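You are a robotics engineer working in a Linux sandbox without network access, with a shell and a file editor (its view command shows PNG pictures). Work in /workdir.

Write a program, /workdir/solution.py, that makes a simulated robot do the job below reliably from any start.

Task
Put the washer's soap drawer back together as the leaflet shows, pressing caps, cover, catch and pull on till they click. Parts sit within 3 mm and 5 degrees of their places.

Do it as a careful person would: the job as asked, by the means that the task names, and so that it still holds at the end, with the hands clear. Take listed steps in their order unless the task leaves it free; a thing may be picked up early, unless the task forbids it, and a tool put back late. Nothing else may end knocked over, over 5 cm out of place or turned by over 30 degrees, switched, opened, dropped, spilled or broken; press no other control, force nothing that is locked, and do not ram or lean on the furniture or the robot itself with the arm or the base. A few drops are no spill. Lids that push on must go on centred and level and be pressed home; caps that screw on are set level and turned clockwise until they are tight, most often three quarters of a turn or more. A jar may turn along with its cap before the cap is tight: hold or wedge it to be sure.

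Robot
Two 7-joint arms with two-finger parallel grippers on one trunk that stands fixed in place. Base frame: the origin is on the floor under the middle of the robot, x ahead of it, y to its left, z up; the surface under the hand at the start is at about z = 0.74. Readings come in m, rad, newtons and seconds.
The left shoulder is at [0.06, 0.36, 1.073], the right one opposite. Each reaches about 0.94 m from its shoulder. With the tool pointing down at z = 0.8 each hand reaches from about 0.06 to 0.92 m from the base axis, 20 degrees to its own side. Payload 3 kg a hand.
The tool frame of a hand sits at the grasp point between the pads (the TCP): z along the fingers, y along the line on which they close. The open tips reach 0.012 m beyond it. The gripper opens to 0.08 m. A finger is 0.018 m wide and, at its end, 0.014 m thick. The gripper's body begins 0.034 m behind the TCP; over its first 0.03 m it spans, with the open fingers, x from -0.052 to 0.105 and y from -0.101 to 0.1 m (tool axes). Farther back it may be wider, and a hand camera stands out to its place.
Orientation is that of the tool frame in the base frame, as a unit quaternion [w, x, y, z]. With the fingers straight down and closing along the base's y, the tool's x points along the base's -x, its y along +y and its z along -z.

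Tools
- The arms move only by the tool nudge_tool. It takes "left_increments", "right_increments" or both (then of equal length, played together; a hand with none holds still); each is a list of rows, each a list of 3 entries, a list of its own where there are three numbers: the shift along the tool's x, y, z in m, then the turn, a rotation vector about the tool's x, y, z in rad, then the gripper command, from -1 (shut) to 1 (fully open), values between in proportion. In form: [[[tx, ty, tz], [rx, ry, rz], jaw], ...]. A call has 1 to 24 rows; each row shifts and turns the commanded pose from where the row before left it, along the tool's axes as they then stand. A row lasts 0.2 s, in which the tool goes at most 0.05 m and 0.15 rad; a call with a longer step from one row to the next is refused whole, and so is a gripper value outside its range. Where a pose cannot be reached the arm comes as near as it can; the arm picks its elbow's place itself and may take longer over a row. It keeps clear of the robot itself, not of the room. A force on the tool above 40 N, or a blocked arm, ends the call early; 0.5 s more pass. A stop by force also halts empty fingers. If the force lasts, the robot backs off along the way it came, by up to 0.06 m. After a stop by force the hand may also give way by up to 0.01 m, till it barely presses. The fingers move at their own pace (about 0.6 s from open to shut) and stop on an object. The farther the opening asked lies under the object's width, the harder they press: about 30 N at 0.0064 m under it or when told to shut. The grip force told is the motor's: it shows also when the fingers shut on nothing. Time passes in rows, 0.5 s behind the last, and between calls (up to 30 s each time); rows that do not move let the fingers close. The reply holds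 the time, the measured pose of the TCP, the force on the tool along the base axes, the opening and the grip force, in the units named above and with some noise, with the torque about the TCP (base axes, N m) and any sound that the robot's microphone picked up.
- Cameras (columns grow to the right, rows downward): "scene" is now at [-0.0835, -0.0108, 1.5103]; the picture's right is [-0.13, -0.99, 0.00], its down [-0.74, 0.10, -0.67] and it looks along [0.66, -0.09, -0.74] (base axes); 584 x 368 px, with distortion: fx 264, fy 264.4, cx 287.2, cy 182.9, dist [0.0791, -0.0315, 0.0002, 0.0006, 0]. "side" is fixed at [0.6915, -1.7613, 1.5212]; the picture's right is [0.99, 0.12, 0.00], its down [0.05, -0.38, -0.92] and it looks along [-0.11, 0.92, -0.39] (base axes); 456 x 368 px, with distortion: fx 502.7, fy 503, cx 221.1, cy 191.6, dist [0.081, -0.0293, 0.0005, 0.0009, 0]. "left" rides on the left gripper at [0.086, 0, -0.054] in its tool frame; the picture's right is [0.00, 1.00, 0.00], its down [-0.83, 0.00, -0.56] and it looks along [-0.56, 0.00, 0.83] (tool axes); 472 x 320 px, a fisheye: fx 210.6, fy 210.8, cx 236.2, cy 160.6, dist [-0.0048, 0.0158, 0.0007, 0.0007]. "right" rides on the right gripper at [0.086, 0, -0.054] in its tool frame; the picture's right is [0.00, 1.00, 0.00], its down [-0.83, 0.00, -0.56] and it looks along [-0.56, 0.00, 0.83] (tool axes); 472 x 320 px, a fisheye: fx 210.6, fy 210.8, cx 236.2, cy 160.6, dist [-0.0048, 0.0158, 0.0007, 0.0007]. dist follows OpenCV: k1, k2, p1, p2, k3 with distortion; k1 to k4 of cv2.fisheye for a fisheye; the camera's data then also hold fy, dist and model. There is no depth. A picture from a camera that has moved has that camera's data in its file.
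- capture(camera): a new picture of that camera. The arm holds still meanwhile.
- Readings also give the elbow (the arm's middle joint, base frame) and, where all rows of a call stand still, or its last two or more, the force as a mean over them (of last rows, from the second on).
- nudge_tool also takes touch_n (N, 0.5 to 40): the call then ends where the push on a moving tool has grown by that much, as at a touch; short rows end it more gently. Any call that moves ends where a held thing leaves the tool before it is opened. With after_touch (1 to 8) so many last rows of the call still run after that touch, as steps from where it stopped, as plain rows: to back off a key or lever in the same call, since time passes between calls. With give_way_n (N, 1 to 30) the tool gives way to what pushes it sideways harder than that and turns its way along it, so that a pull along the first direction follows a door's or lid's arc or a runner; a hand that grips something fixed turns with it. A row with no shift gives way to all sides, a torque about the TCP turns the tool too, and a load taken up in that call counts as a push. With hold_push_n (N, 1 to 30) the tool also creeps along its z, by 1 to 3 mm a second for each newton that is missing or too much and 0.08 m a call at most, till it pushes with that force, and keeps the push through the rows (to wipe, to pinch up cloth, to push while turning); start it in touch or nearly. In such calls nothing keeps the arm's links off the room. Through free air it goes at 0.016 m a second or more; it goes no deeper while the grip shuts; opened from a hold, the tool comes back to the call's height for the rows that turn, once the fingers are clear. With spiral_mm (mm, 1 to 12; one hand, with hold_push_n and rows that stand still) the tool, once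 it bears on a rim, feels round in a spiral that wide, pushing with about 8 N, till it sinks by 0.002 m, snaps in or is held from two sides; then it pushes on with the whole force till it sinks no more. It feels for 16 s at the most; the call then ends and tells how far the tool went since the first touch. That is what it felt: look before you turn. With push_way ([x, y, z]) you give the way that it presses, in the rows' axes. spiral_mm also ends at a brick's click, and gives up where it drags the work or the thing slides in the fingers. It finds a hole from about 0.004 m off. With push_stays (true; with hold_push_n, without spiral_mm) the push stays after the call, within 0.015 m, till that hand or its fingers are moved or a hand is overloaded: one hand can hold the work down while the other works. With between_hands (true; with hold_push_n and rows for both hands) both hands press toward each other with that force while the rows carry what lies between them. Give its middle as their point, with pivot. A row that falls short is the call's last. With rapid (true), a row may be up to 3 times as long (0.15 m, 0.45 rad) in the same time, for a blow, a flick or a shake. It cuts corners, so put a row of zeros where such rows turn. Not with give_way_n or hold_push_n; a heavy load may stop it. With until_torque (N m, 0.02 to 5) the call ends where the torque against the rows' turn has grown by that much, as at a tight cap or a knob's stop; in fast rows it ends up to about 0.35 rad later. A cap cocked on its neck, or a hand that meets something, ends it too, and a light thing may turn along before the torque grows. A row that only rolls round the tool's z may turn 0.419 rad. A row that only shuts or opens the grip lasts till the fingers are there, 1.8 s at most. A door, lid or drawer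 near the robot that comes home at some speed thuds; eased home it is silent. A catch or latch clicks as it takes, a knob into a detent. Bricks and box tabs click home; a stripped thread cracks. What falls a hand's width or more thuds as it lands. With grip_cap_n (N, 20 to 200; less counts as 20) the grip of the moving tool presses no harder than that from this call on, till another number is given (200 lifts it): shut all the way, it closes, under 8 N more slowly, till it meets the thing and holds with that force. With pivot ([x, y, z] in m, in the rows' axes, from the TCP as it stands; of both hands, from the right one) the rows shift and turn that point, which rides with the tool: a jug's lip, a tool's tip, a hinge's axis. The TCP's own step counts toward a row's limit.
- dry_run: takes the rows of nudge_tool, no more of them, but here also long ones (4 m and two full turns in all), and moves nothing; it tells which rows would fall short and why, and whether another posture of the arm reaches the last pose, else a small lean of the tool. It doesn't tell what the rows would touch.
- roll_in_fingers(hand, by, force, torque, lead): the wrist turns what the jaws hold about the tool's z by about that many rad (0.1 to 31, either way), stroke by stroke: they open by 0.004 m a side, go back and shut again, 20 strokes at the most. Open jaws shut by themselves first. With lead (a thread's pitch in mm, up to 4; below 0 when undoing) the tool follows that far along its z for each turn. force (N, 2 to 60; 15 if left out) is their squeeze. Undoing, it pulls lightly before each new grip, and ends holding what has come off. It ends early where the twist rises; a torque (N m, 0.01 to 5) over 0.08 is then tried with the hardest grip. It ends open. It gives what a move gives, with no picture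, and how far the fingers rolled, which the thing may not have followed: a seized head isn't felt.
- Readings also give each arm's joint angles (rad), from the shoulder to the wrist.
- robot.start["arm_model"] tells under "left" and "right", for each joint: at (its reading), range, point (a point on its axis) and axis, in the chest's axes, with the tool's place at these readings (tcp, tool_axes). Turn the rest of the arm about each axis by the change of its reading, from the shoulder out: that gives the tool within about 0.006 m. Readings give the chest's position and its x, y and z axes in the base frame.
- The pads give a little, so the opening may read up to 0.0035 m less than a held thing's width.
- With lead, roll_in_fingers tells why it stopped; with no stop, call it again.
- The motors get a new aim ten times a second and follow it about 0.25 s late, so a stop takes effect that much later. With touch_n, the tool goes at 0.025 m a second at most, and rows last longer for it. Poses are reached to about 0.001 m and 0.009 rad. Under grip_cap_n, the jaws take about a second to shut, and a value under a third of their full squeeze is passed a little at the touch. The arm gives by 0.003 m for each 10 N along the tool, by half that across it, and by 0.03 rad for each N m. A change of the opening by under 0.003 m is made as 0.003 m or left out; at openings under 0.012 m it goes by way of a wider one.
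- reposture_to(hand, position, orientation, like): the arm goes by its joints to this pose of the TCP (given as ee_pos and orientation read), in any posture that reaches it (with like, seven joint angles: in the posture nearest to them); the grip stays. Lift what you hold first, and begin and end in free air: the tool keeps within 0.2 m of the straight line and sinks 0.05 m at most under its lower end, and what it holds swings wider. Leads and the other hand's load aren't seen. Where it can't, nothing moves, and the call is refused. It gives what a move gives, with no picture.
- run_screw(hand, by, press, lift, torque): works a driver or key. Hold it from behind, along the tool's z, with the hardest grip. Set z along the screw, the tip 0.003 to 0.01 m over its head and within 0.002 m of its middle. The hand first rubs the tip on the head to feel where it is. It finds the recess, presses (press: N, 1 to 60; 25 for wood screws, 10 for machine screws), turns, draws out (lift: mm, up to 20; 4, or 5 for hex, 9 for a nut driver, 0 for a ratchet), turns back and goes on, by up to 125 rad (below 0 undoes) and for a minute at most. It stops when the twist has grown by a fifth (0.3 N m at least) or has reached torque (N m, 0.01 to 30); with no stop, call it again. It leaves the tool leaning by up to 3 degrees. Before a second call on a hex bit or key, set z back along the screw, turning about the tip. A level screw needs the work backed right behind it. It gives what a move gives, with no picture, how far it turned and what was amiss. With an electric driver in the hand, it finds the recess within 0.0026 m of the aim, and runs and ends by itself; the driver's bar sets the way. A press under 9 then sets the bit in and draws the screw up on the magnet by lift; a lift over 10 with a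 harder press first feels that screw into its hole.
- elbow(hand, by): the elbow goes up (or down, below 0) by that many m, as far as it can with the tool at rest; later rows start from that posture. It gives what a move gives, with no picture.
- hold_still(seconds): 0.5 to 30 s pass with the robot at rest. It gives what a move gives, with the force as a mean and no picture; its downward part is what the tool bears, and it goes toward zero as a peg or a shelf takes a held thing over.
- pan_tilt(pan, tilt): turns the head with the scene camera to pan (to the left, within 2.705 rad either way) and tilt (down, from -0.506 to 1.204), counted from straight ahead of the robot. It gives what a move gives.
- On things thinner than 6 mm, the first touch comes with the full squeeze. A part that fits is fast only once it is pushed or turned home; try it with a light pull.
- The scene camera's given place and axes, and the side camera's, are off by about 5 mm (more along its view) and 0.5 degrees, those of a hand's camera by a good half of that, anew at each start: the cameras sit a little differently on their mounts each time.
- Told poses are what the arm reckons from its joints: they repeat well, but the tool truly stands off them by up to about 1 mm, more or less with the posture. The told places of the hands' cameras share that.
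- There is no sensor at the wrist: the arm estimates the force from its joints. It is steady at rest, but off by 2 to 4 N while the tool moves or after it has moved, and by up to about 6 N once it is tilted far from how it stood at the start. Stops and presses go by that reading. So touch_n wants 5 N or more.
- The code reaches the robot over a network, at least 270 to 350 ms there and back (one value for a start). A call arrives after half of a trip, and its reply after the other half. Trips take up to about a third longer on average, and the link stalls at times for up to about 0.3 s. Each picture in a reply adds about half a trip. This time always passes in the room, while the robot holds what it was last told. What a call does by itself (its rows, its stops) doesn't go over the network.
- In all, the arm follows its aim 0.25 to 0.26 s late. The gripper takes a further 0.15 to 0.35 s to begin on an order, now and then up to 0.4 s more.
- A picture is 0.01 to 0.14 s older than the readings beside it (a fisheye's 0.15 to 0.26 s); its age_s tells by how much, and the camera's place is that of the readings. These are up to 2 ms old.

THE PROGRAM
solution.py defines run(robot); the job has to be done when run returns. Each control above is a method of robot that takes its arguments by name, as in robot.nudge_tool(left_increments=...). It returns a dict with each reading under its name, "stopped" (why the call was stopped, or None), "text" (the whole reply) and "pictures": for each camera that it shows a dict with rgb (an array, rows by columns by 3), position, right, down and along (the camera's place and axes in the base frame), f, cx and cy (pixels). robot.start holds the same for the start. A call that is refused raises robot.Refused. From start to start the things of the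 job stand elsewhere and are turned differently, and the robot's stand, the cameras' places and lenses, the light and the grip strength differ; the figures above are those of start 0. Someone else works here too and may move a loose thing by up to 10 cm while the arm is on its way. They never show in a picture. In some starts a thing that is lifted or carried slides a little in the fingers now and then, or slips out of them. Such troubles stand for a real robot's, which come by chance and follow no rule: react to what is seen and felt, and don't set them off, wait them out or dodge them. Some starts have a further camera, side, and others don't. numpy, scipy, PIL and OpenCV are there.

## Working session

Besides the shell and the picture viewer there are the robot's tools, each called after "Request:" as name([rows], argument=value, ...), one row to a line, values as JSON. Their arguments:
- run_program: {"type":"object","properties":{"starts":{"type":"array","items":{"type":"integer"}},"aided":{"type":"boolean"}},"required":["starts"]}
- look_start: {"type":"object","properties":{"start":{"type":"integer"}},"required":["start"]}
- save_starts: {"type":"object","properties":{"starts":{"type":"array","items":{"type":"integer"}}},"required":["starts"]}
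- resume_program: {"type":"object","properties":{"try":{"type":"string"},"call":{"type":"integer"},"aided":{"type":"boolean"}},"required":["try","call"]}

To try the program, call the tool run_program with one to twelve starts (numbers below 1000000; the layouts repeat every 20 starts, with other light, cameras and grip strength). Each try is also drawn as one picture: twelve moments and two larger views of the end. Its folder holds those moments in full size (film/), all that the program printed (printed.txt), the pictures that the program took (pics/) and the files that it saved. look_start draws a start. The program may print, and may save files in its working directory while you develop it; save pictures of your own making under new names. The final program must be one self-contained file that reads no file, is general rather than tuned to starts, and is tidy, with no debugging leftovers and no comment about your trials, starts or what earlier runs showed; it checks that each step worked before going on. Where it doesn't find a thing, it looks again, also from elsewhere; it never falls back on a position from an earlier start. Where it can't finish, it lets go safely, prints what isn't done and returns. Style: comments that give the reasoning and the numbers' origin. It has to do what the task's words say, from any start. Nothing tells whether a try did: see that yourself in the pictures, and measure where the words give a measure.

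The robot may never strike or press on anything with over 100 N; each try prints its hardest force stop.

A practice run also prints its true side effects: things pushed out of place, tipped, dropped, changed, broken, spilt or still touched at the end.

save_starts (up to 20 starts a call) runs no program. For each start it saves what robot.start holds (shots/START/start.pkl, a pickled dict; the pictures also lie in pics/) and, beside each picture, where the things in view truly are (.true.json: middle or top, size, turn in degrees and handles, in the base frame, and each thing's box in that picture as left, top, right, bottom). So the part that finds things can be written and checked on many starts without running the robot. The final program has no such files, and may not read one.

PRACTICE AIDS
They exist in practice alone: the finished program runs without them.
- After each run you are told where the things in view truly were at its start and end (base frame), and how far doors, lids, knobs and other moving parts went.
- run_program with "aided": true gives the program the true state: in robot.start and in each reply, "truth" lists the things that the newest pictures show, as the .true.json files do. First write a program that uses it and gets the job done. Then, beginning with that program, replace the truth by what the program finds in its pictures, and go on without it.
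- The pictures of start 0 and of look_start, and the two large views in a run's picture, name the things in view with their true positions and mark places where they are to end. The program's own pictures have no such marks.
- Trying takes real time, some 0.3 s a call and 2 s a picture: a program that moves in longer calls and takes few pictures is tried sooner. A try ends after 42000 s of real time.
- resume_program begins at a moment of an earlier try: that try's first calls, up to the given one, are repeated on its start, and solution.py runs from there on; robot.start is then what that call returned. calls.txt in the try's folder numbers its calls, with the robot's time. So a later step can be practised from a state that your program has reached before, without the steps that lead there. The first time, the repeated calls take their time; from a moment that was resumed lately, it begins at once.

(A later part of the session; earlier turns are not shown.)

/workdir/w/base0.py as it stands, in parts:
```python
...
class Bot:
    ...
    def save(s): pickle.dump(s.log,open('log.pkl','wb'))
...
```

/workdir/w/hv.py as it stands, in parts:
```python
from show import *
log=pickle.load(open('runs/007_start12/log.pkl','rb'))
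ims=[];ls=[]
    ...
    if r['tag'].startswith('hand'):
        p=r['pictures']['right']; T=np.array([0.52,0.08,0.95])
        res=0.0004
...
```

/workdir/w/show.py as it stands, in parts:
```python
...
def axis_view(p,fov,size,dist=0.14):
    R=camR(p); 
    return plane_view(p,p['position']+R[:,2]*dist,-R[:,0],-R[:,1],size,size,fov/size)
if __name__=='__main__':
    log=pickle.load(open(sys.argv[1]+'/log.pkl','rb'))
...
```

View /workdir/w/m.png

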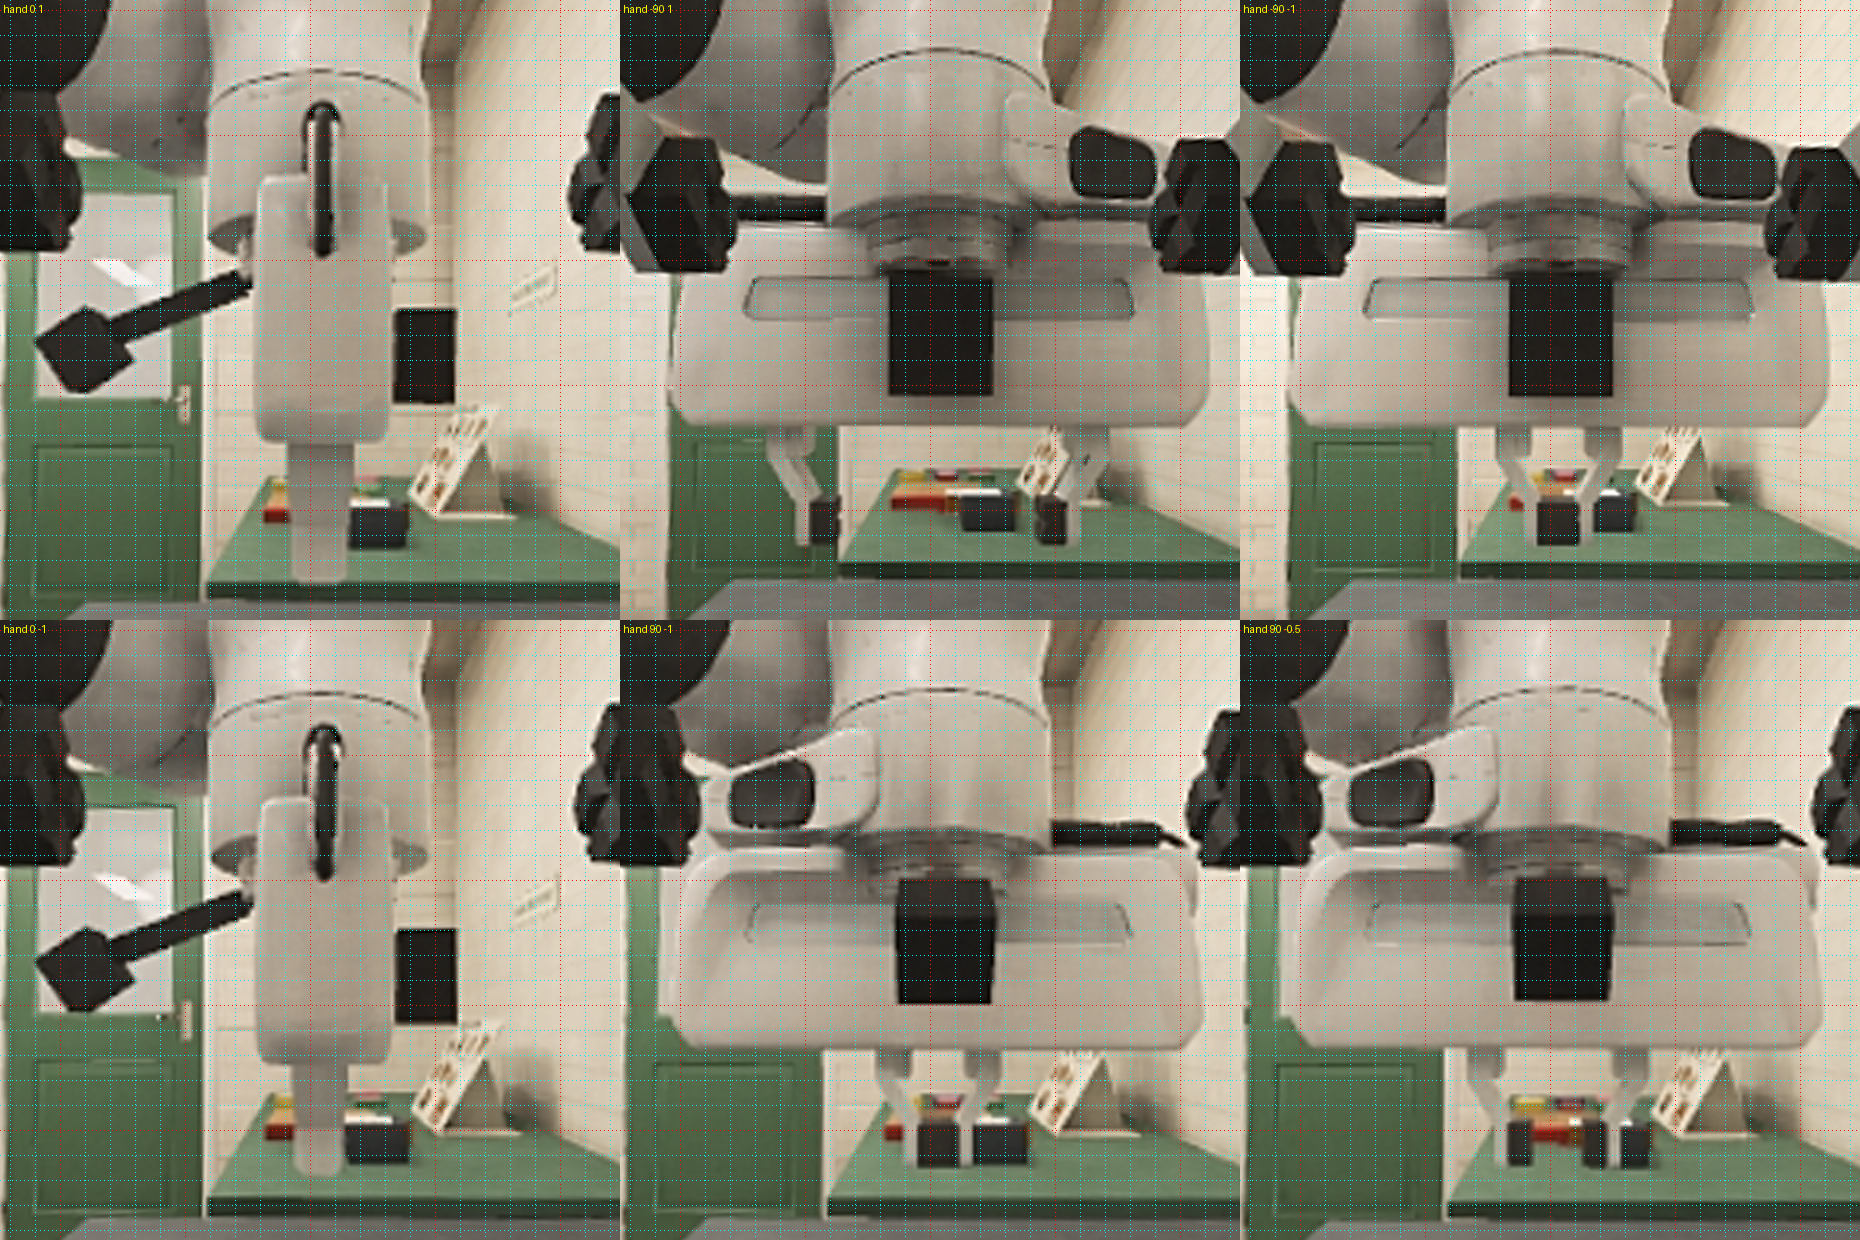

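```bash
mkdir -p /workdir/src; cd /workdir; cat > src/a_geo.py <<'EOF'
import cv2
import numpy as np
from scipy import ndimage
from scipy.spatial.transform import Rotation

MM = 0.001
DEG = np.pi / 180
HANDS = ("left", "right")


# ----------------------------------------------------------------------------
# Poses are 4 x 4 matrices.
# ----------------------------------------------------------------------------

def pose(position=(0, 0, 0), rotation=None):
    T = np.eye(4)
    T[:3, 3] = position
    if rotation is not None:
        T[:3, :3] = rotation
    return T


def shift(x=0.0, y=0.0, z=0.0):
    return pose((x, y, z))


def turn(x=0.0, y=0.0, z=0.0):
    """The pose that turns by this rotation vector."""
    return pose(rotation=cv2.Rodrigues(np.array([x, y, z], float))[0])


def rotvec(T):
    return Rotation.from_matrix(T[:3, :3]).as_rotvec()


def inv(T):
    return pose(-T[:3, :3].T @ T[:3, 3], T[:3, :3].T)


def apply(T, points):
    return np.asarray(points) @ T[:3, :3].T + T[:3, 3]


def nudged(T, step):
    """T after a small step (shift, rotation vector) along its own axes."""
    return T @ shift(*step[:3]) @ turn(*step[3:])


def step_between(A, B):
    """The step for which nudged(A, step) is B."""
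    D = inv(A) @ B
    return np.r_[D[:3, 3], rotvec(D)]


def apart(A, B):
    """Distance and angle between two poses."""
    step = step_between(A, B)
    return np.linalg.norm(step[:3]), np.linalg.norm(step[3:])


def wrap(angle):
    return (angle + np.pi) % (2 * np.pi) - np.pi


def unit(v):
    return v / (np.linalg.norm(v, axis=-1, keepdims=True) + 1e-12)
EOF
cat > src/b_shape.py <<'EOF'


# ----------------------------------------------------------------------------
# Shapes: unions of convex prisms, given in mm.
# ----------------------------------------------------------------------------

class Prism:
    """A convex outline drawn out from lo to hi along the x (0) or z (2) axis."""

    def __init__(self, outline, lo, hi, axis=2, drawn=True):
        order = [2, 0, 1] if axis == 0 else [0, 1, 2]
        outline = np.asarray(outline, float) * MM
        count = len(outline)
        self.low = np.c_[outline, np.full(count, lo * MM)][:, order]
        self.high = np.c_[outline, np.full(count, hi * MM)][:, order]
        self.axis = np.eye(3)[axis]
        self.sides = unit(np.cross(np.roll(self.low, -1, 0) - self.low, self.axis))
        self.normals = np.vstack([self.sides, self.axis, -self.axis])
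        self.offsets = np.r_[np.sum(self.sides * self.low, 1), hi * MM, -lo * MM]
        self.drawn = drawn          # False: it hides and collides, but shows no clear edges

    def edges(self):
        """Each edge as its two ends and the normals of its two faces."""
        for i, side in enumerate(self.sides):
            j = (i + 1) % len(self.sides)
            yield self.high[i], self.high[j], self.axis, side
            yield self.low[i], self.low[j], -self.axis, side
            yield self.low[j], self.high[j], side, self.sides[j]


def rounded(u0, u1, v0, v1, radius):
    """Outline of a rectangle with rounded corners, counter-clockwise."""
    if radius == 0:
        return [(u1, v1), (u0, v1), (u0, v0), (u1, v0)]
    centres = rounded(u0 + radius, u1 - radius, v0 + radius, v1 - radius, 0)
    return [(u + radius * np.cos(a), v + radius * np.sin(a))
            for k, (u, v) in enumerate(centres) for a in (k + np.arange(4) / 3) * np.pi / 2]


def box(x0, x1, y0, y1, z0, z1, radius=0, drawn=True):
    return Prism(rounded(min(x0, x1), max(x0, x1), min(y0, y1), max(y0, y1), radius),
                 z0, z1, drawn=drawn)


def plate(half_thick, half_wide, z0, z1, radius):
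    """A plate across the x axis."""
    return Prism(rounded(-half_wide, half_wide, z0, z1, radius), -half_thick, half_thick, axis=0)


def cylinder(x, y, radius, z0, z1, drawn=True):
    a = np.arange(24) * np.pi / 12
    return Prism(np.c_[x + radius * np.cos(a), y + radius * np.sin(a)], z0, z1, drawn=drawn)


def tub(half_long, half_wide, wall, height):
    """An open box."""
    a, b = half_long, half_wide
    return [box(-a, a, -b, b, 0, wall), box(-a, a, b - wall, b, 0, height),
            box(-a, a, -b, wall - b, 0, height), box(a - wall, a, -b, b, 0, height),
            box(-a, wall - a, -b, b, 0, height)]


class Shape:
    """Prisms with points along the convex edges of their union, for fitting to pictures."""

    def __init__(self, prisms, tone="white"):
        self.prisms, self.tone = prisms, tone
        self.normals = np.vstack([p.normals for p in prisms])
        self.offsets = np.concatenate([p.offsets for p in prisms])
        self.starts = np.cumsum([0] + [len(p.offsets) for p in prisms[:-1]])
        self.corners = np.vstack([np.vstack([p.low, p.high]) for p in prisms])
        self.lo, self.hi = self.corners.min(0), self.corners.max(0)
        self.middle = (self.lo + self.hi) / 2
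        spacing = np.clip(np.max(self.hi - self.lo) / 80, 0.7 * MM, 2 * MM)
        rows = []
        for number, (a, b, n1, n2) in enumerate(e for p in prisms if p.drawn for e in p.edges()):
            count = max(1, round(np.linalg.norm(b - a) / spacing))
            along = (np.arange(count)[:, None] + 0.5) / count
            rows.append(np.c_[a + along * (b - a),
                              np.tile(np.r_[unit(b - a), n1, n2, number], (count, 1))])
        rows = np.vstack(rows) if rows else np.zeros((0, 13))
        # An edge of one prism is an edge of the union only if both its faces end there.
        P, n1, n2, e = rows[:, :3], rows[:, 6:9], rows[:, 9:12], 0.15 * MM
        square = np.sum(n1 * n2, 1) < 0.5
        buried = self.distance(P + e * (n1 + n2)) < 0
        for probe in (n1 - n2, n2 - n1):
            buried |= square & (self.distance(P + e * probe) < 0)
        rows = rows[~buried]
        self.points, self.tangents = rows[:, :3], rows[:, 3:6]
        self.face1, self.face2, self.edge = rows[:, 6:9], rows[:, 9:12], rows[:, 12].astype(int)

    def distance(self, points):
        """How far points lie outside (below 0: inside); too little off corners, never too much."""
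        if len(points) == 0:
            return np.zeros(0)
        heights = points @ self.normals.T - self.offsets
        return np.maximum.reduceat(heights, self.starts, axis=1).min(1)

    def crossing(self, eye, points):
        """Where the sight lines enter and leave each prism (0 at the eye, 1 at the point)."""
        slope = (points - eye) @ self.normals.T
        slope[np.abs(slope) < 1e-12] = 1e-12
        t = (self.offsets - self.normals @ eye) / slope
        enter = np.maximum.reduceat(np.where(slope < 0, t, 0), self.starts, axis=1)
        leave = np.minimum.reduceat(np.where(slope > 0, t, np.inf), self.starts, axis=1)
        return np.where(enter < leave, enter, np.inf)

    def first_hit(self, eye, points):
        return self.crossing(eye, points).min(1) if len(points) else np.zeros(0)
EOF
cat > src/c_parts.py <<'EOF'


def ribs(x, y, along, depth, z0, z1):
    """A pair of guide ribs that stand out by depth along the x (0) or y (1) axis from (x, y)."""
    gap, thick = 2.3, 2
    if along == 0:
        return [box(x, x + depth, y + s * gap, y + s * (gap + thick), z0, z1) for s in (-1, 1)]
    return [box(x + s * gap, x + s * (gap + thick), y, y + depth, z0, z1) for s in (-1, 1)]


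SHAPES = {
    "body": Shape(tub(120, 62.5, 2.5, 52)
                  + ribs(117.5, 0, 0, -6, 0, 46) + ribs(-117.5, 0, 0, 6, 0, 46)
                  + ribs(31, 60, 1, -6, 0, 46) + ribs(-31, -60, 1, 6, 0, 46)
                  + [cylinder(75, 30, 6.5, 0, 14), cylinder(75, 30, 5, 0, 34),
                     box(-104, -86, -37, -23, 0, 30), box(-101, -89, -34, -26, 0, 39),
                     box(120, 125, -14, 14, 0, 47), box(125, 129, -20, 20, 0, 47)]),
    "divider": Shape([box(-116, 116, -1.5, 1.5, 0, 46)]
                     + ribs(31, 1.5, 1, 6, 0, 44) + ribs(-31, -1.5, 1, -6, 0, 44), "grey"),
    "green": Shape([plate(2, 28, 0, 51, 3)], "green"),
    "gate": Shape([plate(2, 28, 0, 44, 2), plate(2, 13, 20, 60, 6)], "orange"),
    "insert": Shape(tub(66, 28, 2.5, 42) + [box(20.5, 23.5, -27, 27, 0, 38),
                                            cylinder(-25, 0, 5, 0, 30)], "blue"),
    "cover": Shape([box(-66, 66, -27.5, 27.5, 7, 9.5, 3), box(-22, 22, -3.5, 3.5, 8, 26, 1),
                    box(-63, 63, -25, 25, 0, 8, drawn=False)], "blue"),
    "catch": Shape([box(-15, 15, -10, 10, 12, 21.5, 4), box(-13, 13, -9, 9, 0, 13, 2)], "red"),
    "cap": Shape([cylinder(0, 0, 9, 0, 27)], "purple"),
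    "panel": Shape([box(-10, 10, -75, 75, 0, 71, 2), box(10, 28, -50, 50, 4, 22),
                    cylinder(19, 35, 3, 20, 31), cylinder(19, -35, 3, 20, 31)]),
    "pull": Shape([box(-8.5, 8.5, -52, 52, 0, 20, 4)], "silver"),
    "rack": Shape([box(-110, 110, -55, 55, 0, 6)], "orange"),
}
EOF
cat > src/d_fit.py <<'EOF'


# ----------------------------------------------------------------------------
# Pictures, and fitting shapes to their edges.
# ----------------------------------------------------------------------------

BRIGHT = np.array([0.3, 0.5, 0.2])
# Mixes of red, green and blue that are 0 on anything grey or white and high on a part's colour.
TONES = {"green": (-0.6, 1.0, -0.4), "orange": (1.0, 0.0, -1.0), "blue": (-1.0, 0.3, 0.7),
         "red": (1.0, -0.6, -0.4), "purple": (0.4, -1.0, 0.6)}


class Picture:
    """One picture of a hand's fisheye camera."""

    def __init__(self, shot, hand, tool, opening, mounts):
        self.hand, self.tool, self.opening, self.mounts = hand, tool, opening, mounts
        axes = np.array([shot["right"], shot["down"], shot["along"]], float).T
        self.told = pose(shot["position"], Rotation.from_matrix(axes).as_matrix())
        self.focal = np.array([shot["f"], shot.get("fy", shot["f"])])
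        self.centre = np.array([shot["cx"], shot["cy"]])
        self.dist = np.asarray(shot["dist"], float)
        self.rgb = np.asarray(shot["rgb"], np.float32)
        self.size = np.array(self.rgb.shape[1::-1])
        # The table fills most of a picture and is grey: it gives the colour cast and exposure.
        inner = self.rgb[:self.size[1] * 2 // 3:3, self.size[0] // 5:-self.size[0] // 5:3]
        inner = inner.reshape(-1, 3) + 1
        cast = np.median(inner / (inner @ BRIGHT)[:, None], axis=0)
        self.image = (self.rgb / cast).astype(np.float32)
        self.smooth = {}

    @property
    def camera(self):
        """Where the camera truly is: the told place and the error found for its mount."""
        return self.told @ self.mounts[self.hand]

    def pixels(self, points):
        """Pixels of points given in the camera's own axes."""
        r = np.hypot(points[..., 0], points[..., 1]) + 1e-12
        angle = np.arctan2(r, points[..., 2])
        bent = angle * np.polyval(np.r_[self.dist[::-1], 1], angle * angle)
        return self.centre + self.focal * points[..., :2] * (bent / r)[..., None]

    def project(self, points):
        return self.pixels(apply(inv(self.camera), points))

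    def rays(self, pixels):
        flat = (np.asarray(pixels, float) - self.centre) / self.focal
        bent = np.linalg.norm(flat, axis=-1) + 1e-12
        angle = bent
        for _ in range(6):
            angle = bent / np.polyval(np.r_[self.dist[::-1], 1], angle * angle)
        own = np.concatenate([flat * (np.sin(angle) / bent)[..., None], np.cos(angle)[..., None]], -1)
        return own @ self.camera[:3, :3].T

    def inside(self, pixels, margin=3):
        """Within the frame and within the lens's circle, which spans the picture's width."""
        return (np.all((pixels > margin) & (pixels < self.size - 1 - margin), -1)
                & (np.linalg.norm(pixels - self.centre, axis=-1) < self.size[0] / 2 - 4 - margin))

    def sample(self, pixels, blur=0.5):
        if blur not in self.smooth:
            self.smooth[blur] = cv2.GaussianBlur(self.image, (0, 0), blur)
        flat = np.ascontiguousarray(pixels, np.float32).reshape(len(pixels), -1, 2)
        values = cv2.remap(self.smooth[blur], flat, None, cv2.INTER_CUBIC, borderMode=cv2.BORDER_REPLICATE)
        return values.reshape(pixels.shape[:-1] + (3,))


class Outline:
    """The edges of a shape at a pose that a picture should show, with what to expect at each.

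    Light comes from above, so a top face is brighter than what adjoins it. A coloured part has
    more of its colour than what lies behind it, and a white part is brighter than the table.
    """

    def __init__(self, shape, T, picture, others=(), pitch=1.5):
        eye = apply(inv(T), picture.camera[:3, 3])
        sight = unit(eye - shape.points)
        f1, f2 = np.sum(shape.face1 * sight, 1), np.sum(shape.face2 * sight, 1)
        up = T[2, :3]
        rim = (f1 > 0) != (f2 > 0)
        first = np.where(rim, f1 > 0, shape.face1 @ up > shape.face2 @ up)[:, None]
        face, other = np.where(first, shape.face1, shape.face2), np.where(first, shape.face2, shape.face1)
        square = np.sum(face * other, 1) < 0.5
        top = (face @ up > 0.7) & square
        keep = np.flatnonzero(rim | (top & (f1 > 0) & (f2 > 0)))
        pixels = picture.project(apply(T, shape.points[keep]))
        keep, pixels = keep[picture.inside(pixels)], pixels[picture.inside(pixels)]
        cells = np.c_[np.floor(pixels / pitch), shape.edge[keep]] @ [1, 1e3, 1e6]
        keep = keep[np.sort(np.unique(cells, return_index=True)[1])]

        points, sight = shape.points[keep], sight[keep]
        across = unit(np.cross(shape.tangents[keep], sight))
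        outward = np.where(rim[keep, None], face[keep] + other[keep], other[keep])
        across *= np.sign(np.sum(across * outward, 1))[:, None]
        seen = shape.first_hit(eye, points + 0.05 * MM * (face[keep] + other[keep])) > 0.999
        behind = shape.first_hit(eye, points + 0.4 * MM * across) < np.inf
        world = apply(T, points + 0.4 * MM * across)
        light_behind = np.zeros(len(keep), bool)
        for blocker, B in others:
            hit = blocker.first_hit(apply(inv(B), picture.camera[:3, 3]), apply(inv(B), world))
            seen &= hit > 0.995
            light_behind |= hit < np.inf
        free, top = rim[keep] & ~behind, top[keep]

        mix = np.zeros((len(keep), 3))
        mix[top] = BRIGHT
        either = np.zeros(len(keep), bool)
        if shape.tone in TONES:
            mix[free] = TONES[shape.tone]
        elif shape.tone == "white":
            mix[free] = BRIGHT
            either = free & light_behind & ~top
        else:
            mix[free] = BRIGHT
            either = free & (light_behind | ~top)
        use = seen & mix.any(1)
        self.picture, self.index = picture, keep[use]
        self.points, self.across, self.mix = points[use], across[use], mix[use]
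        self.either, self.free, self.top = either[use], free[use], top[use]
        self.tangents, self.edge = shape.tangents[self.index], shape.edge[self.index]

    def __len__(self):
        return len(self.index)

    def in_picture(self, T):
        """The pixels of the edge points and the unit normals there, pointing outward."""
        to_camera = inv(self.picture.camera) @ T
        at, ahead, out = (self.picture.pixels(apply(to_camera, self.points + 0.1 * MM * d))
                          for d in (0, self.tangents, self.across))
        normal = unit((ahead - at)[:, ::-1] * [1, -1])
        return at, normal * np.sign(np.sum(normal * (out - at), 1))[:, None]

    def measure(self, T, reach):
        """Finds the nearest fitting edge within reach pixels: (pixels, normals, contrast)."""
        at, normal = self.in_picture(T)
        offsets = np.arange(-reach - 1, reach + 1.01, 0.5)
        colours = self.picture.sample(at[:, None] + offsets[:, None] * normal[:, None])
        profile = np.einsum("nkc,nc->nk", colours, self.mix)
        # Neighbours on one straight edge are averaged against the grain.
        joined = (self.edge[1:] == self.edge[:-1]) & (np.linalg.norm(np.diff(at, axis=0), axis=1) < 6)
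        for _ in range(2):
            flow = np.diff(profile, axis=0) * joined[:, None] / 3
            profile[:-1] += flow
            profile[1:] -= flow
        drop = profile[:, :-2] - profile[:, 2:]
        drop[self.either] = np.abs(drop[self.either])
        before, here, after = drop[:, :-2], drop[:, 1:-1], drop[:, 2:]
        offsets = offsets[2:-2]
        merit = np.where((here >= before) & (here > after), np.sqrt(np.maximum(here, 0)), 0)
        best = np.argmax(merit * np.exp(-0.5 * (offsets / (0.7 * reach)) ** 2), 1)
        row = np.arange(len(at))
        a, b, c = before[row, best], here[row, best], after[row, best]
        offset = offsets[best] + 0.25 * (a - c) / np.minimum(a - 2 * b + c, -1e-6)
        found = merit[row, best] > 0
        return at + np.where(found, offset, 0)[:, None] * normal, normal, np.where(found, b, 0)


def edge_rows(outline, T, targets, normals):
    """Misses in pixels, and how they change with a step of the shape and of the camera."""
    picture = outline.picture
    to_camera = inv(picture.camera) @ T
    points = apply(to_camera, outline.points)
    at = picture.pixels(points)
    slope = np.stack([np.sum((picture.pixels(points + 1e-5 * d) - at) * normals, 1) / 1e-5
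                      for d in np.eye(3)], 1)
    own = slope @ to_camera[:3, :3]
    return (np.sum((targets - at) * normals, 1), np.c_[own, np.cross(outline.points, own)],
            -np.c_[slope, np.cross(points, slope)])


def edge_weights(miss, contrast, reach):
    """Faint edges count less, and far-off ones (something else's) not at all."""
    near = np.clip(1 - (miss / max(1.5, reach)) ** 2, 0, 1) ** 2
    return near * np.clip((contrast - 1.5) / 8, 0, 1)
EOF
cat > w/lib.py <<'EOF'
import glob,sys,pickle,json
for _f in sorted(glob.glob('/workdir/src/[a-z]_*.py')):
    exec(compile(open(_f).read(),_f,'exec'))
from PIL import Image, ImageDraw
np.set_printoptions(precision=2,suppress=True,linewidth=200)
NAMES={'white dispenser body':'body','long grey divider':'divider','short green divider':'green','orange liquid gate':'gate','light blue softener insert':'insert','white front panel':'panel','purple siphon cap':'cap','light blue softener cover':'cover','red release catch':'catch','silver drawer pull':'pull','wooden drying rack':'rack','leaflet':'leaflet'}
def true_pose(t):
    n=NAMES[t['name']]; R=turn(z=t['yaw']*DEG)
    if n=='cap' and t['tilt']>45: R=R@turn(y=-np.pi/2)
    return shift(*t['centre'])@R@shift(*-SHAPES[n].middle)
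def sheet(ims,labels,out,cols):
    h=max(i.shape[0] for i in ims);w=max(i.shape[1] for i in ims); rows=(len(ims)+cols-1)//cols
    W=Image.new('RGB',(w*cols,h*rows))
    for k,(i,l) in enumerate(zip(ims,labels)):
        I=Image.fromarray(i); ImageDraw.Draw(I).text((3,3),l,fill=(255,255,0)); W.paste(I,((k%cols)*w,(k//cols)*h))
    W.save(out)
def zoom(pic,centre,half,size,marks=()):
    """crop round a pixel; marks: list of (pixels,colour)"""
    s=size/(2*half); M=np.array([[s,0,size/2-centre[0]*s],[0,s,size/2-centre[1]*s]])
    im=cv2.warpAffine(np.clip(pic.rgb,0,255).astype(np.uint8),M,(size,size),flags=cv2.INTER_CUBIC)
    for px,col in marks:
        for u in np.asarray(px)@M[:,:2].T+M[:,2]:
            if 0<=u[0]<size-1 and 0<=u[1]<size-1: cv2.circle(im,(int(u[0]*16),int(u[1]*16)),12,col,-1,cv2.LINE_AA,4)
    return im
def all_edges(shape,T,pic):
    eye=apply(inv(T),pic.camera[:3,3]); s=unit(eye-shape.points)
    f1,f2=np.sum(shape.face1*s,1),np.sum(shape.face2*s,1)
    k=((f1>0)!=(f2>0))|((f1>0)&(np.sum(shape.face1*shape.face2,1)<0.5))
    k&=shape.first_hit(eye,shape.points+5e-5*(shape.face1+shape.face2))>0.999
    return pic.project(apply(T,shape.points[k]))
EOF
cat > w/meas.py <<'EOF'
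exec(open('/workdir/w/lib.py').read())
def load(run,hand):
    log=pickle.load(open(run+'/log.pkl','rb')); mounts={hand:np.eye(4)}
    pics=[]
    truth={}
    for r in log:
        if hand in r['pictures']:
            p=Picture(r['pictures'][hand],hand,None,0.08,mounts); p.tag=r['tag']; pics.append(p)
        for t in r['truth']: truth.setdefault((NAMES[t['name']],tuple(t['centre'])),t)
    return pics,truth,mounts
CAMT=pose([0.086,0,-0.054],np.array([[0,1,0],[-0.8268,0,-0.5625],[-0.5625,0,0.8268]]).T)
FING=Shape([box(-12,12,s*38,s*70,-40,14,drawn=False) for s in (-1,1)]+[box(-22,22,-101,101,-100,-34,drawn=False)])
def joint(items,mounts,hand,reaches=(8,8,5,5,3,3,2,2,2),cam=True,percam=0.0,verbose=True):
    """items: list of [shape,T,pics,free dofs]"""
    for reach in reaches:
        n=6+6*len(items); H=np.zeros((n,n)); g=np.zeros(n); out=[]
        for k,it in enumerate(items):
            shape,T,pics,sig=it
            for p in pics:
                o=Outline(shape,T,p,[(FING,p.told@inv(CAMT))])
                if not len(o): continue
                tg,nm,ct=o.measure(T,reach); m,Jo,Jc=edge_rows(o,T,tg,nm); w=edge_weights(m,ct,reach)
                J=np.zeros((len(m),n)); J[:,:6]=Jc*cam; J[:,6+6*k:12+6*k]=Jo
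                H+=J.T@(J*w[:,None]); g+=J.T@(w*m); out.append((k,p,o,m,w,Jo,Jc))
            H[6+6*k:12+6*k,6+6*k:12+6*k]+=np.diag(1/np.array(sig)**2)
        H[:6,:6]+=np.eye(6)*1e2
        d=np.linalg.solve(H,g)
        mounts[hand]=nudged(mounts[hand],d[:6])
        for k,it in enumerate(items): it[1]=nudged(it[1],d[6+6*k:12+6*k])
    return out
FLAT=[1,1,1e-7,1e-7,1e-7,1]
def report(items,out,k,minw=15):
    shape=items[k][0]; acc={}
    for kk,p,o,m,w,Jo,Jc in out:
        if kk!=k: continue
        for e in np.unique(o.edge):
            i=o.edge==e; a=acc.setdefault(e,[np.zeros((3,3)),np.zeros(3),0])
            J=Jo[i,:3]*MM; a[0]+=J.T@(J*w[i,None]); a[1]+=J.T@(w[i]*m[i]); a[2]+=w[i].sum()
    for e,(H,g,W) in sorted(acc.items()):
        if W<minw: continue
        i=shape.edge==e; P=shape.points[i]/MM
        C=np.linalg.inv(H+np.eye(3)*1.0)
        print(e,'from',P[0].round(1),'to',P[-1].round(1),'off',C@g,'sd',np.sqrt(np.diag(C)).round(1),int(W))
if __name__=='__main__':
    pics,truth,mounts=load('runs/005_start12','right')
    body=[t for (n,c),t in truth.items() if n=='body'][0]
    T=true_pose(body); T[2,3]=0.74
    items=[[SHAPES['body'],T,[p for p in pics if p.tag.startswith('body')],FLAT]]
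    out=joint(items,mounts,'right')
    print('mount',step_between(np.eye(4),mounts['right'])*[1e3,1e3,1e3,57.3,57.3,57.3]); print('body',step_between(T,items[0][1])*[1e3,1e3,1e3,57.3,57.3,57.3])
    for k,p,o,m,w,Jo,Jc in out:
        d=np.linalg.solve(Jo.T@(Jo*w[:,None])+np.diag([0,0,0,1e12,1e12,0]),Jo.T@(w*m))
        print(p.tag,len(o),w.mean().round(2),np.sqrt((w*m*m).sum()/w.sum()).round(2),d*[1e3,1e3,1e3,57.3,57.3,57.3])
    report(items,out,0)
    pickle.dump((mounts,items[0][1]),open('w/cal12.pkl','wb'))
EOF
time python3 w/meas.py
```

```text
Traceback (most recent call last):
  File "/workdir/w/meas.py", line 45, in <module>
    pics,truth,mounts=load('runs/005_start12','right')
                      ~~~~^^^^^^^^^^^^^^^^^^^^^^^^^^^^
  File "/workdir/w/meas.py", line 9, in load
    for t in r['truth']: truth.setdefault((NAMES[t['name']],tuple(t['centre'])),t)
                                           ~~~~~^^^^^^^^^^^
KeyError: 'nail brush'

real	0m0.733s
user	0m0.756s
sys	0m0.207s
```

```bash
cd /workdir; sed -i "s/NAMES\[t\['name'\]\],tuple/NAMES.get(t['name'],t['name']),tuple/" w/meas.py; time python3 w/meas.py
```

```text
mount [ 2.8  -0.    1.08 -0.42 -0.11 -0.04]
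body [ 1.16  1.69  0.   -0.   -0.   -0.04]
body 0 13 88 906 0.84 0.4 [-0.02 -0.12 -0.16 -0.   -0.   -0.01]
body 0.07 13 88 529 0.75 0.49 [-0.14 -0.03 -0.19  0.   -0.   -0.05]
body -0.07 13 88 431 0.72 0.53 [ 0.25 -0.24  0.09 -0.   -0.   -0.05]
body 0.08 13 50 474 0.74 0.57 [-0.09  0.16 -0.23  0.   -0.   -0.03]
body -0.11 13 45 883 0.71 0.46 [-0.1  -0.12  0.22 -0.   -0.   -0.03]
body 0 58 55 1131 0.85 0.45 [-0.23 -0.11 -0.29 -0.    0.   -0.08]
body 0 103 55 1088 0.83 0.45 [ 0.02 -0.02  0.29 -0.   -0.   -0.  ]
body 0.08 103 50 1026 0.77 0.45 [ 0.09  0.02 -0.3  -0.   -0.   -0.02]
body -0.07 103 50 1019 0.8 0.41 [ 0.03  0.13  0.06 -0.    0.    0.02]
body -0.07 160 55 570 0.79 0.48 [-0.23 -0.15 -0.1  -0.    0.   -0.02]
body 0.11 170 50 761 0.65 0.53 [-0.27  0.2   0.05  0.    0.   -0.03]
body 0 -32 55 1114 0.86 0.37 [ 0.08  0.03  0.26  0.   -0.    0.02]
body 0 -77 55 1101 0.84 0.42 [ 0.06  0.08 -0.01  0.    0.   -0.01]
body 0.08 -77 50 1014 0.75 0.42 [ 0.22 -0.01 -0.05  0.   -0.   -0.02]
body -0.07 -77 50 1050 0.82 0.43 [ 0.21  0.16  0.19  0.   -0.    0.02]
1 from [119.   62.5   0. ] to [-119.    62.5    0. ] off [ 0.    0.15 -0.15] sd [1.  0.1 0.8] 453
4 from [-120.    61.5    0. ] to [-120.   -61.5    0. ] off [ 0.04 -0.    0.02] sd [0.5 1.  0.9] 58
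7 from [-119.   -62.5    0. ] to [119.  -62.5   0. ] off [-0.   -0.33  1.14] sd [1.  0.1 0.7] 451
10 from [120.  -61.5   0. ] to [120.   61.5   0. ] off [-0.2 -0.   0.1] sd [0.5 1.  0.9] 28
12 from [119.   62.5  52. ] to [-119.    62.5   52. ] off [ 0.    0.23 -0.05] sd [1. 0. 0.] 1233
13 from [119.   62.5   0. ] to [-119.    62.5    0. ] off [ 0.    0.15 -0.15] sd [1.  0.1 0.8] 453
14 from [-120.    62.5    1. ] to [-120.    62.5   51. ] off [ 0.86 -0.44  0.  ] sd [0.8 0.3 1. ] 30
18 from [-117.   60.   52.] to [117.  60.  52.] off [ 0.   -0.31 -0.18] sd [1. 0. 0.] 1182
23 from [120.   62.5   1. ] to [120.   62.5  51. ] off [-1.11 -0.08  0.  ] sd [0.6 0.2 1. ] 56
24 from [117. -60.  52.] to [-117.  -60.   52.] off [ 0.    0.26 -0.01] sd [1. 0. 0.] 1125
29 from [-120.   -62.5    1. ] to [-120.   -62.5   51. ] off [0.86 0.48 0.  ] sd [0.7 0.3 1. ] 31
30 from [-119.   -62.5   52. ] to [119.  -62.5  52. ] off [-0.01 -0.22  0.13] sd [1. 0. 0.] 1146
31 from [-119.   -62.5    0. ] to [119.  -62.5   0. ] off [-0.   -0.33  1.14] sd [1.  0.1 0.7] 451
32 from [120.  -62.5   1. ] to [120.  -62.5  51. ] off [-1.06  0.23 -0.  ] sd [0.7 0.2 1. ] 61
39 from [117.5  59.5  52. ] to [117.5 -59.5  52. ] off [-0.28 -0.    0.07] sd [0.1 1.  0.1] 554
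44 from [120.  -62.5   1. ] to [120.  -62.5  51. ] off [-1.06  0.23 -0.  ] sd [0.7 0.2 1. ] 61
45 from [120.  -61.5  52. ] to [120.   61.5  52. ] off [0.15 0.   0.26] sd [0.  1.  0.1] 564
46 from [120.  -61.5   0. ] to [120.   61.5   0. ] off [-0.2 -0.   0.1] sd [0.5 1.  0.9] 28
47 from [120.   62.5   1. ] to [120.   62.5  51. ] off [-1.11 -0.08  0.  ] sd [0.6 0.2 1. ] 56
50 from [-120.    62.5    1. ] to [-120.    62.5   51. ] off [ 0.86 -0.44  0.  ] sd [0.8 0.3 1. ] 30
51 from [-120.    61.5   52. ] to [-120.   -61.5   52. ] off [-0.24  0.    0.03] sd [0.  1.  0.1] 650
52 from [-120.    61.5    0. ] to [-120.   -61.5    0. ] off [ 0.04 -0.    0.02] sd [0.5 1.  0.9] 58
53 from [-120.   -62.5    1. ] to [-120.   -62.5   51. ] off [0.86 0.48 0.  ] sd [0.7 0.3 1. ] 31
57 from [-117.5  -59.5   52. ] to [-117.5   59.5   52. ] off [ 0.24  0.   -0.08] sd [0.  1.  0.1] 642
60 from [116.5  -2.3  46. ] to [112.5  -2.3  46. ] off [-0.   -0.21  0.79] sd [1.  0.2 0.4] 17
66 from [112.5  -4.3  46. ] to [116.5  -4.3  46. ] off [ 0.   -0.55  1.06] sd [1.  0.3 0.5] 15
72 from [116.5   4.3  46. ] to [112.5   4.3  46. ] off [0.   0.18 0.11] sd [1.  0.3 0.5] 15
78 from [112.5   2.3  46. ] to [116.5   2.3  46. ] off [-0.   -0.01  0.55] sd [1.  0.2 0.3] 19
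84 from [-112.5   -2.3   46. ] to [-116.5   -2.3   46. ] off [-0.   -0.05  0.31] sd [1.  0.2 0.3] 26
102 from [-116.5    2.3   46. ] to [-112.5    2.3   46. ] off [0.   0.12 0.39] sd [1.  0.2 0.3] 22
123 from [33.3 59.  46. ] to [33.3 55.  46. ] off [-0.26  0.    0.41] sd [0.2 1.  0.4] 18
129 from [35.3 55.  46. ] to [35.3 59.  46. ] off [-0.21  0.    0.39] sd [0.2 1.  0.4] 18
135 from [-35.3 -55.   46. ] to [-35.3 -59.   46. ] off [-0.25  0.    0.65] sd [0.2 1.  0.4] 18
141 from [-33.3 -59.   46. ] to [-33.3 -55.   46. ] off [-0.11  0.    0.11] sd [0.2 1.  0.4] 18
300 from [-87. -23.  30.] to [-103.  -23.   30.] off [0.   0.04 0.16] sd [1.  0.2 0.4] 32
306 from [-103.  -37.   30.] to [-87. -37.  30.] off [ 0.   -0.03  0.47] sd [1.  0.2 0.6] 18
309 from [-86. -36.  30.] to [-86. -24.  30.] off [-0.36  0.    0.15] sd [0.2 1.  0.6] 22
312 from [-90. -26.  39.] to [-100.  -26.   39.] off [-0.   -0.09  0.4 ] sd [1.  0.2 0.4] 19
315 from [-101.  -27.   39.] to [-101.  -33.   39.] off [ 0.38 -0.    0.34] sd [0.3 1.  0.6] 20
321 from [-89. -33.  39.] to [-89. -27.  39.] off [ 0.39 -0.    0.48] sd [0.3 1.  0.5] 17
345 from [129. -19.  47.] to [129.  19.  47.] off [-0.36 -0.   -0.38] sd [0.7 1.  0.6] 39
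real	0m1.459s
user	0m2.373s
sys	0m0.220s
```

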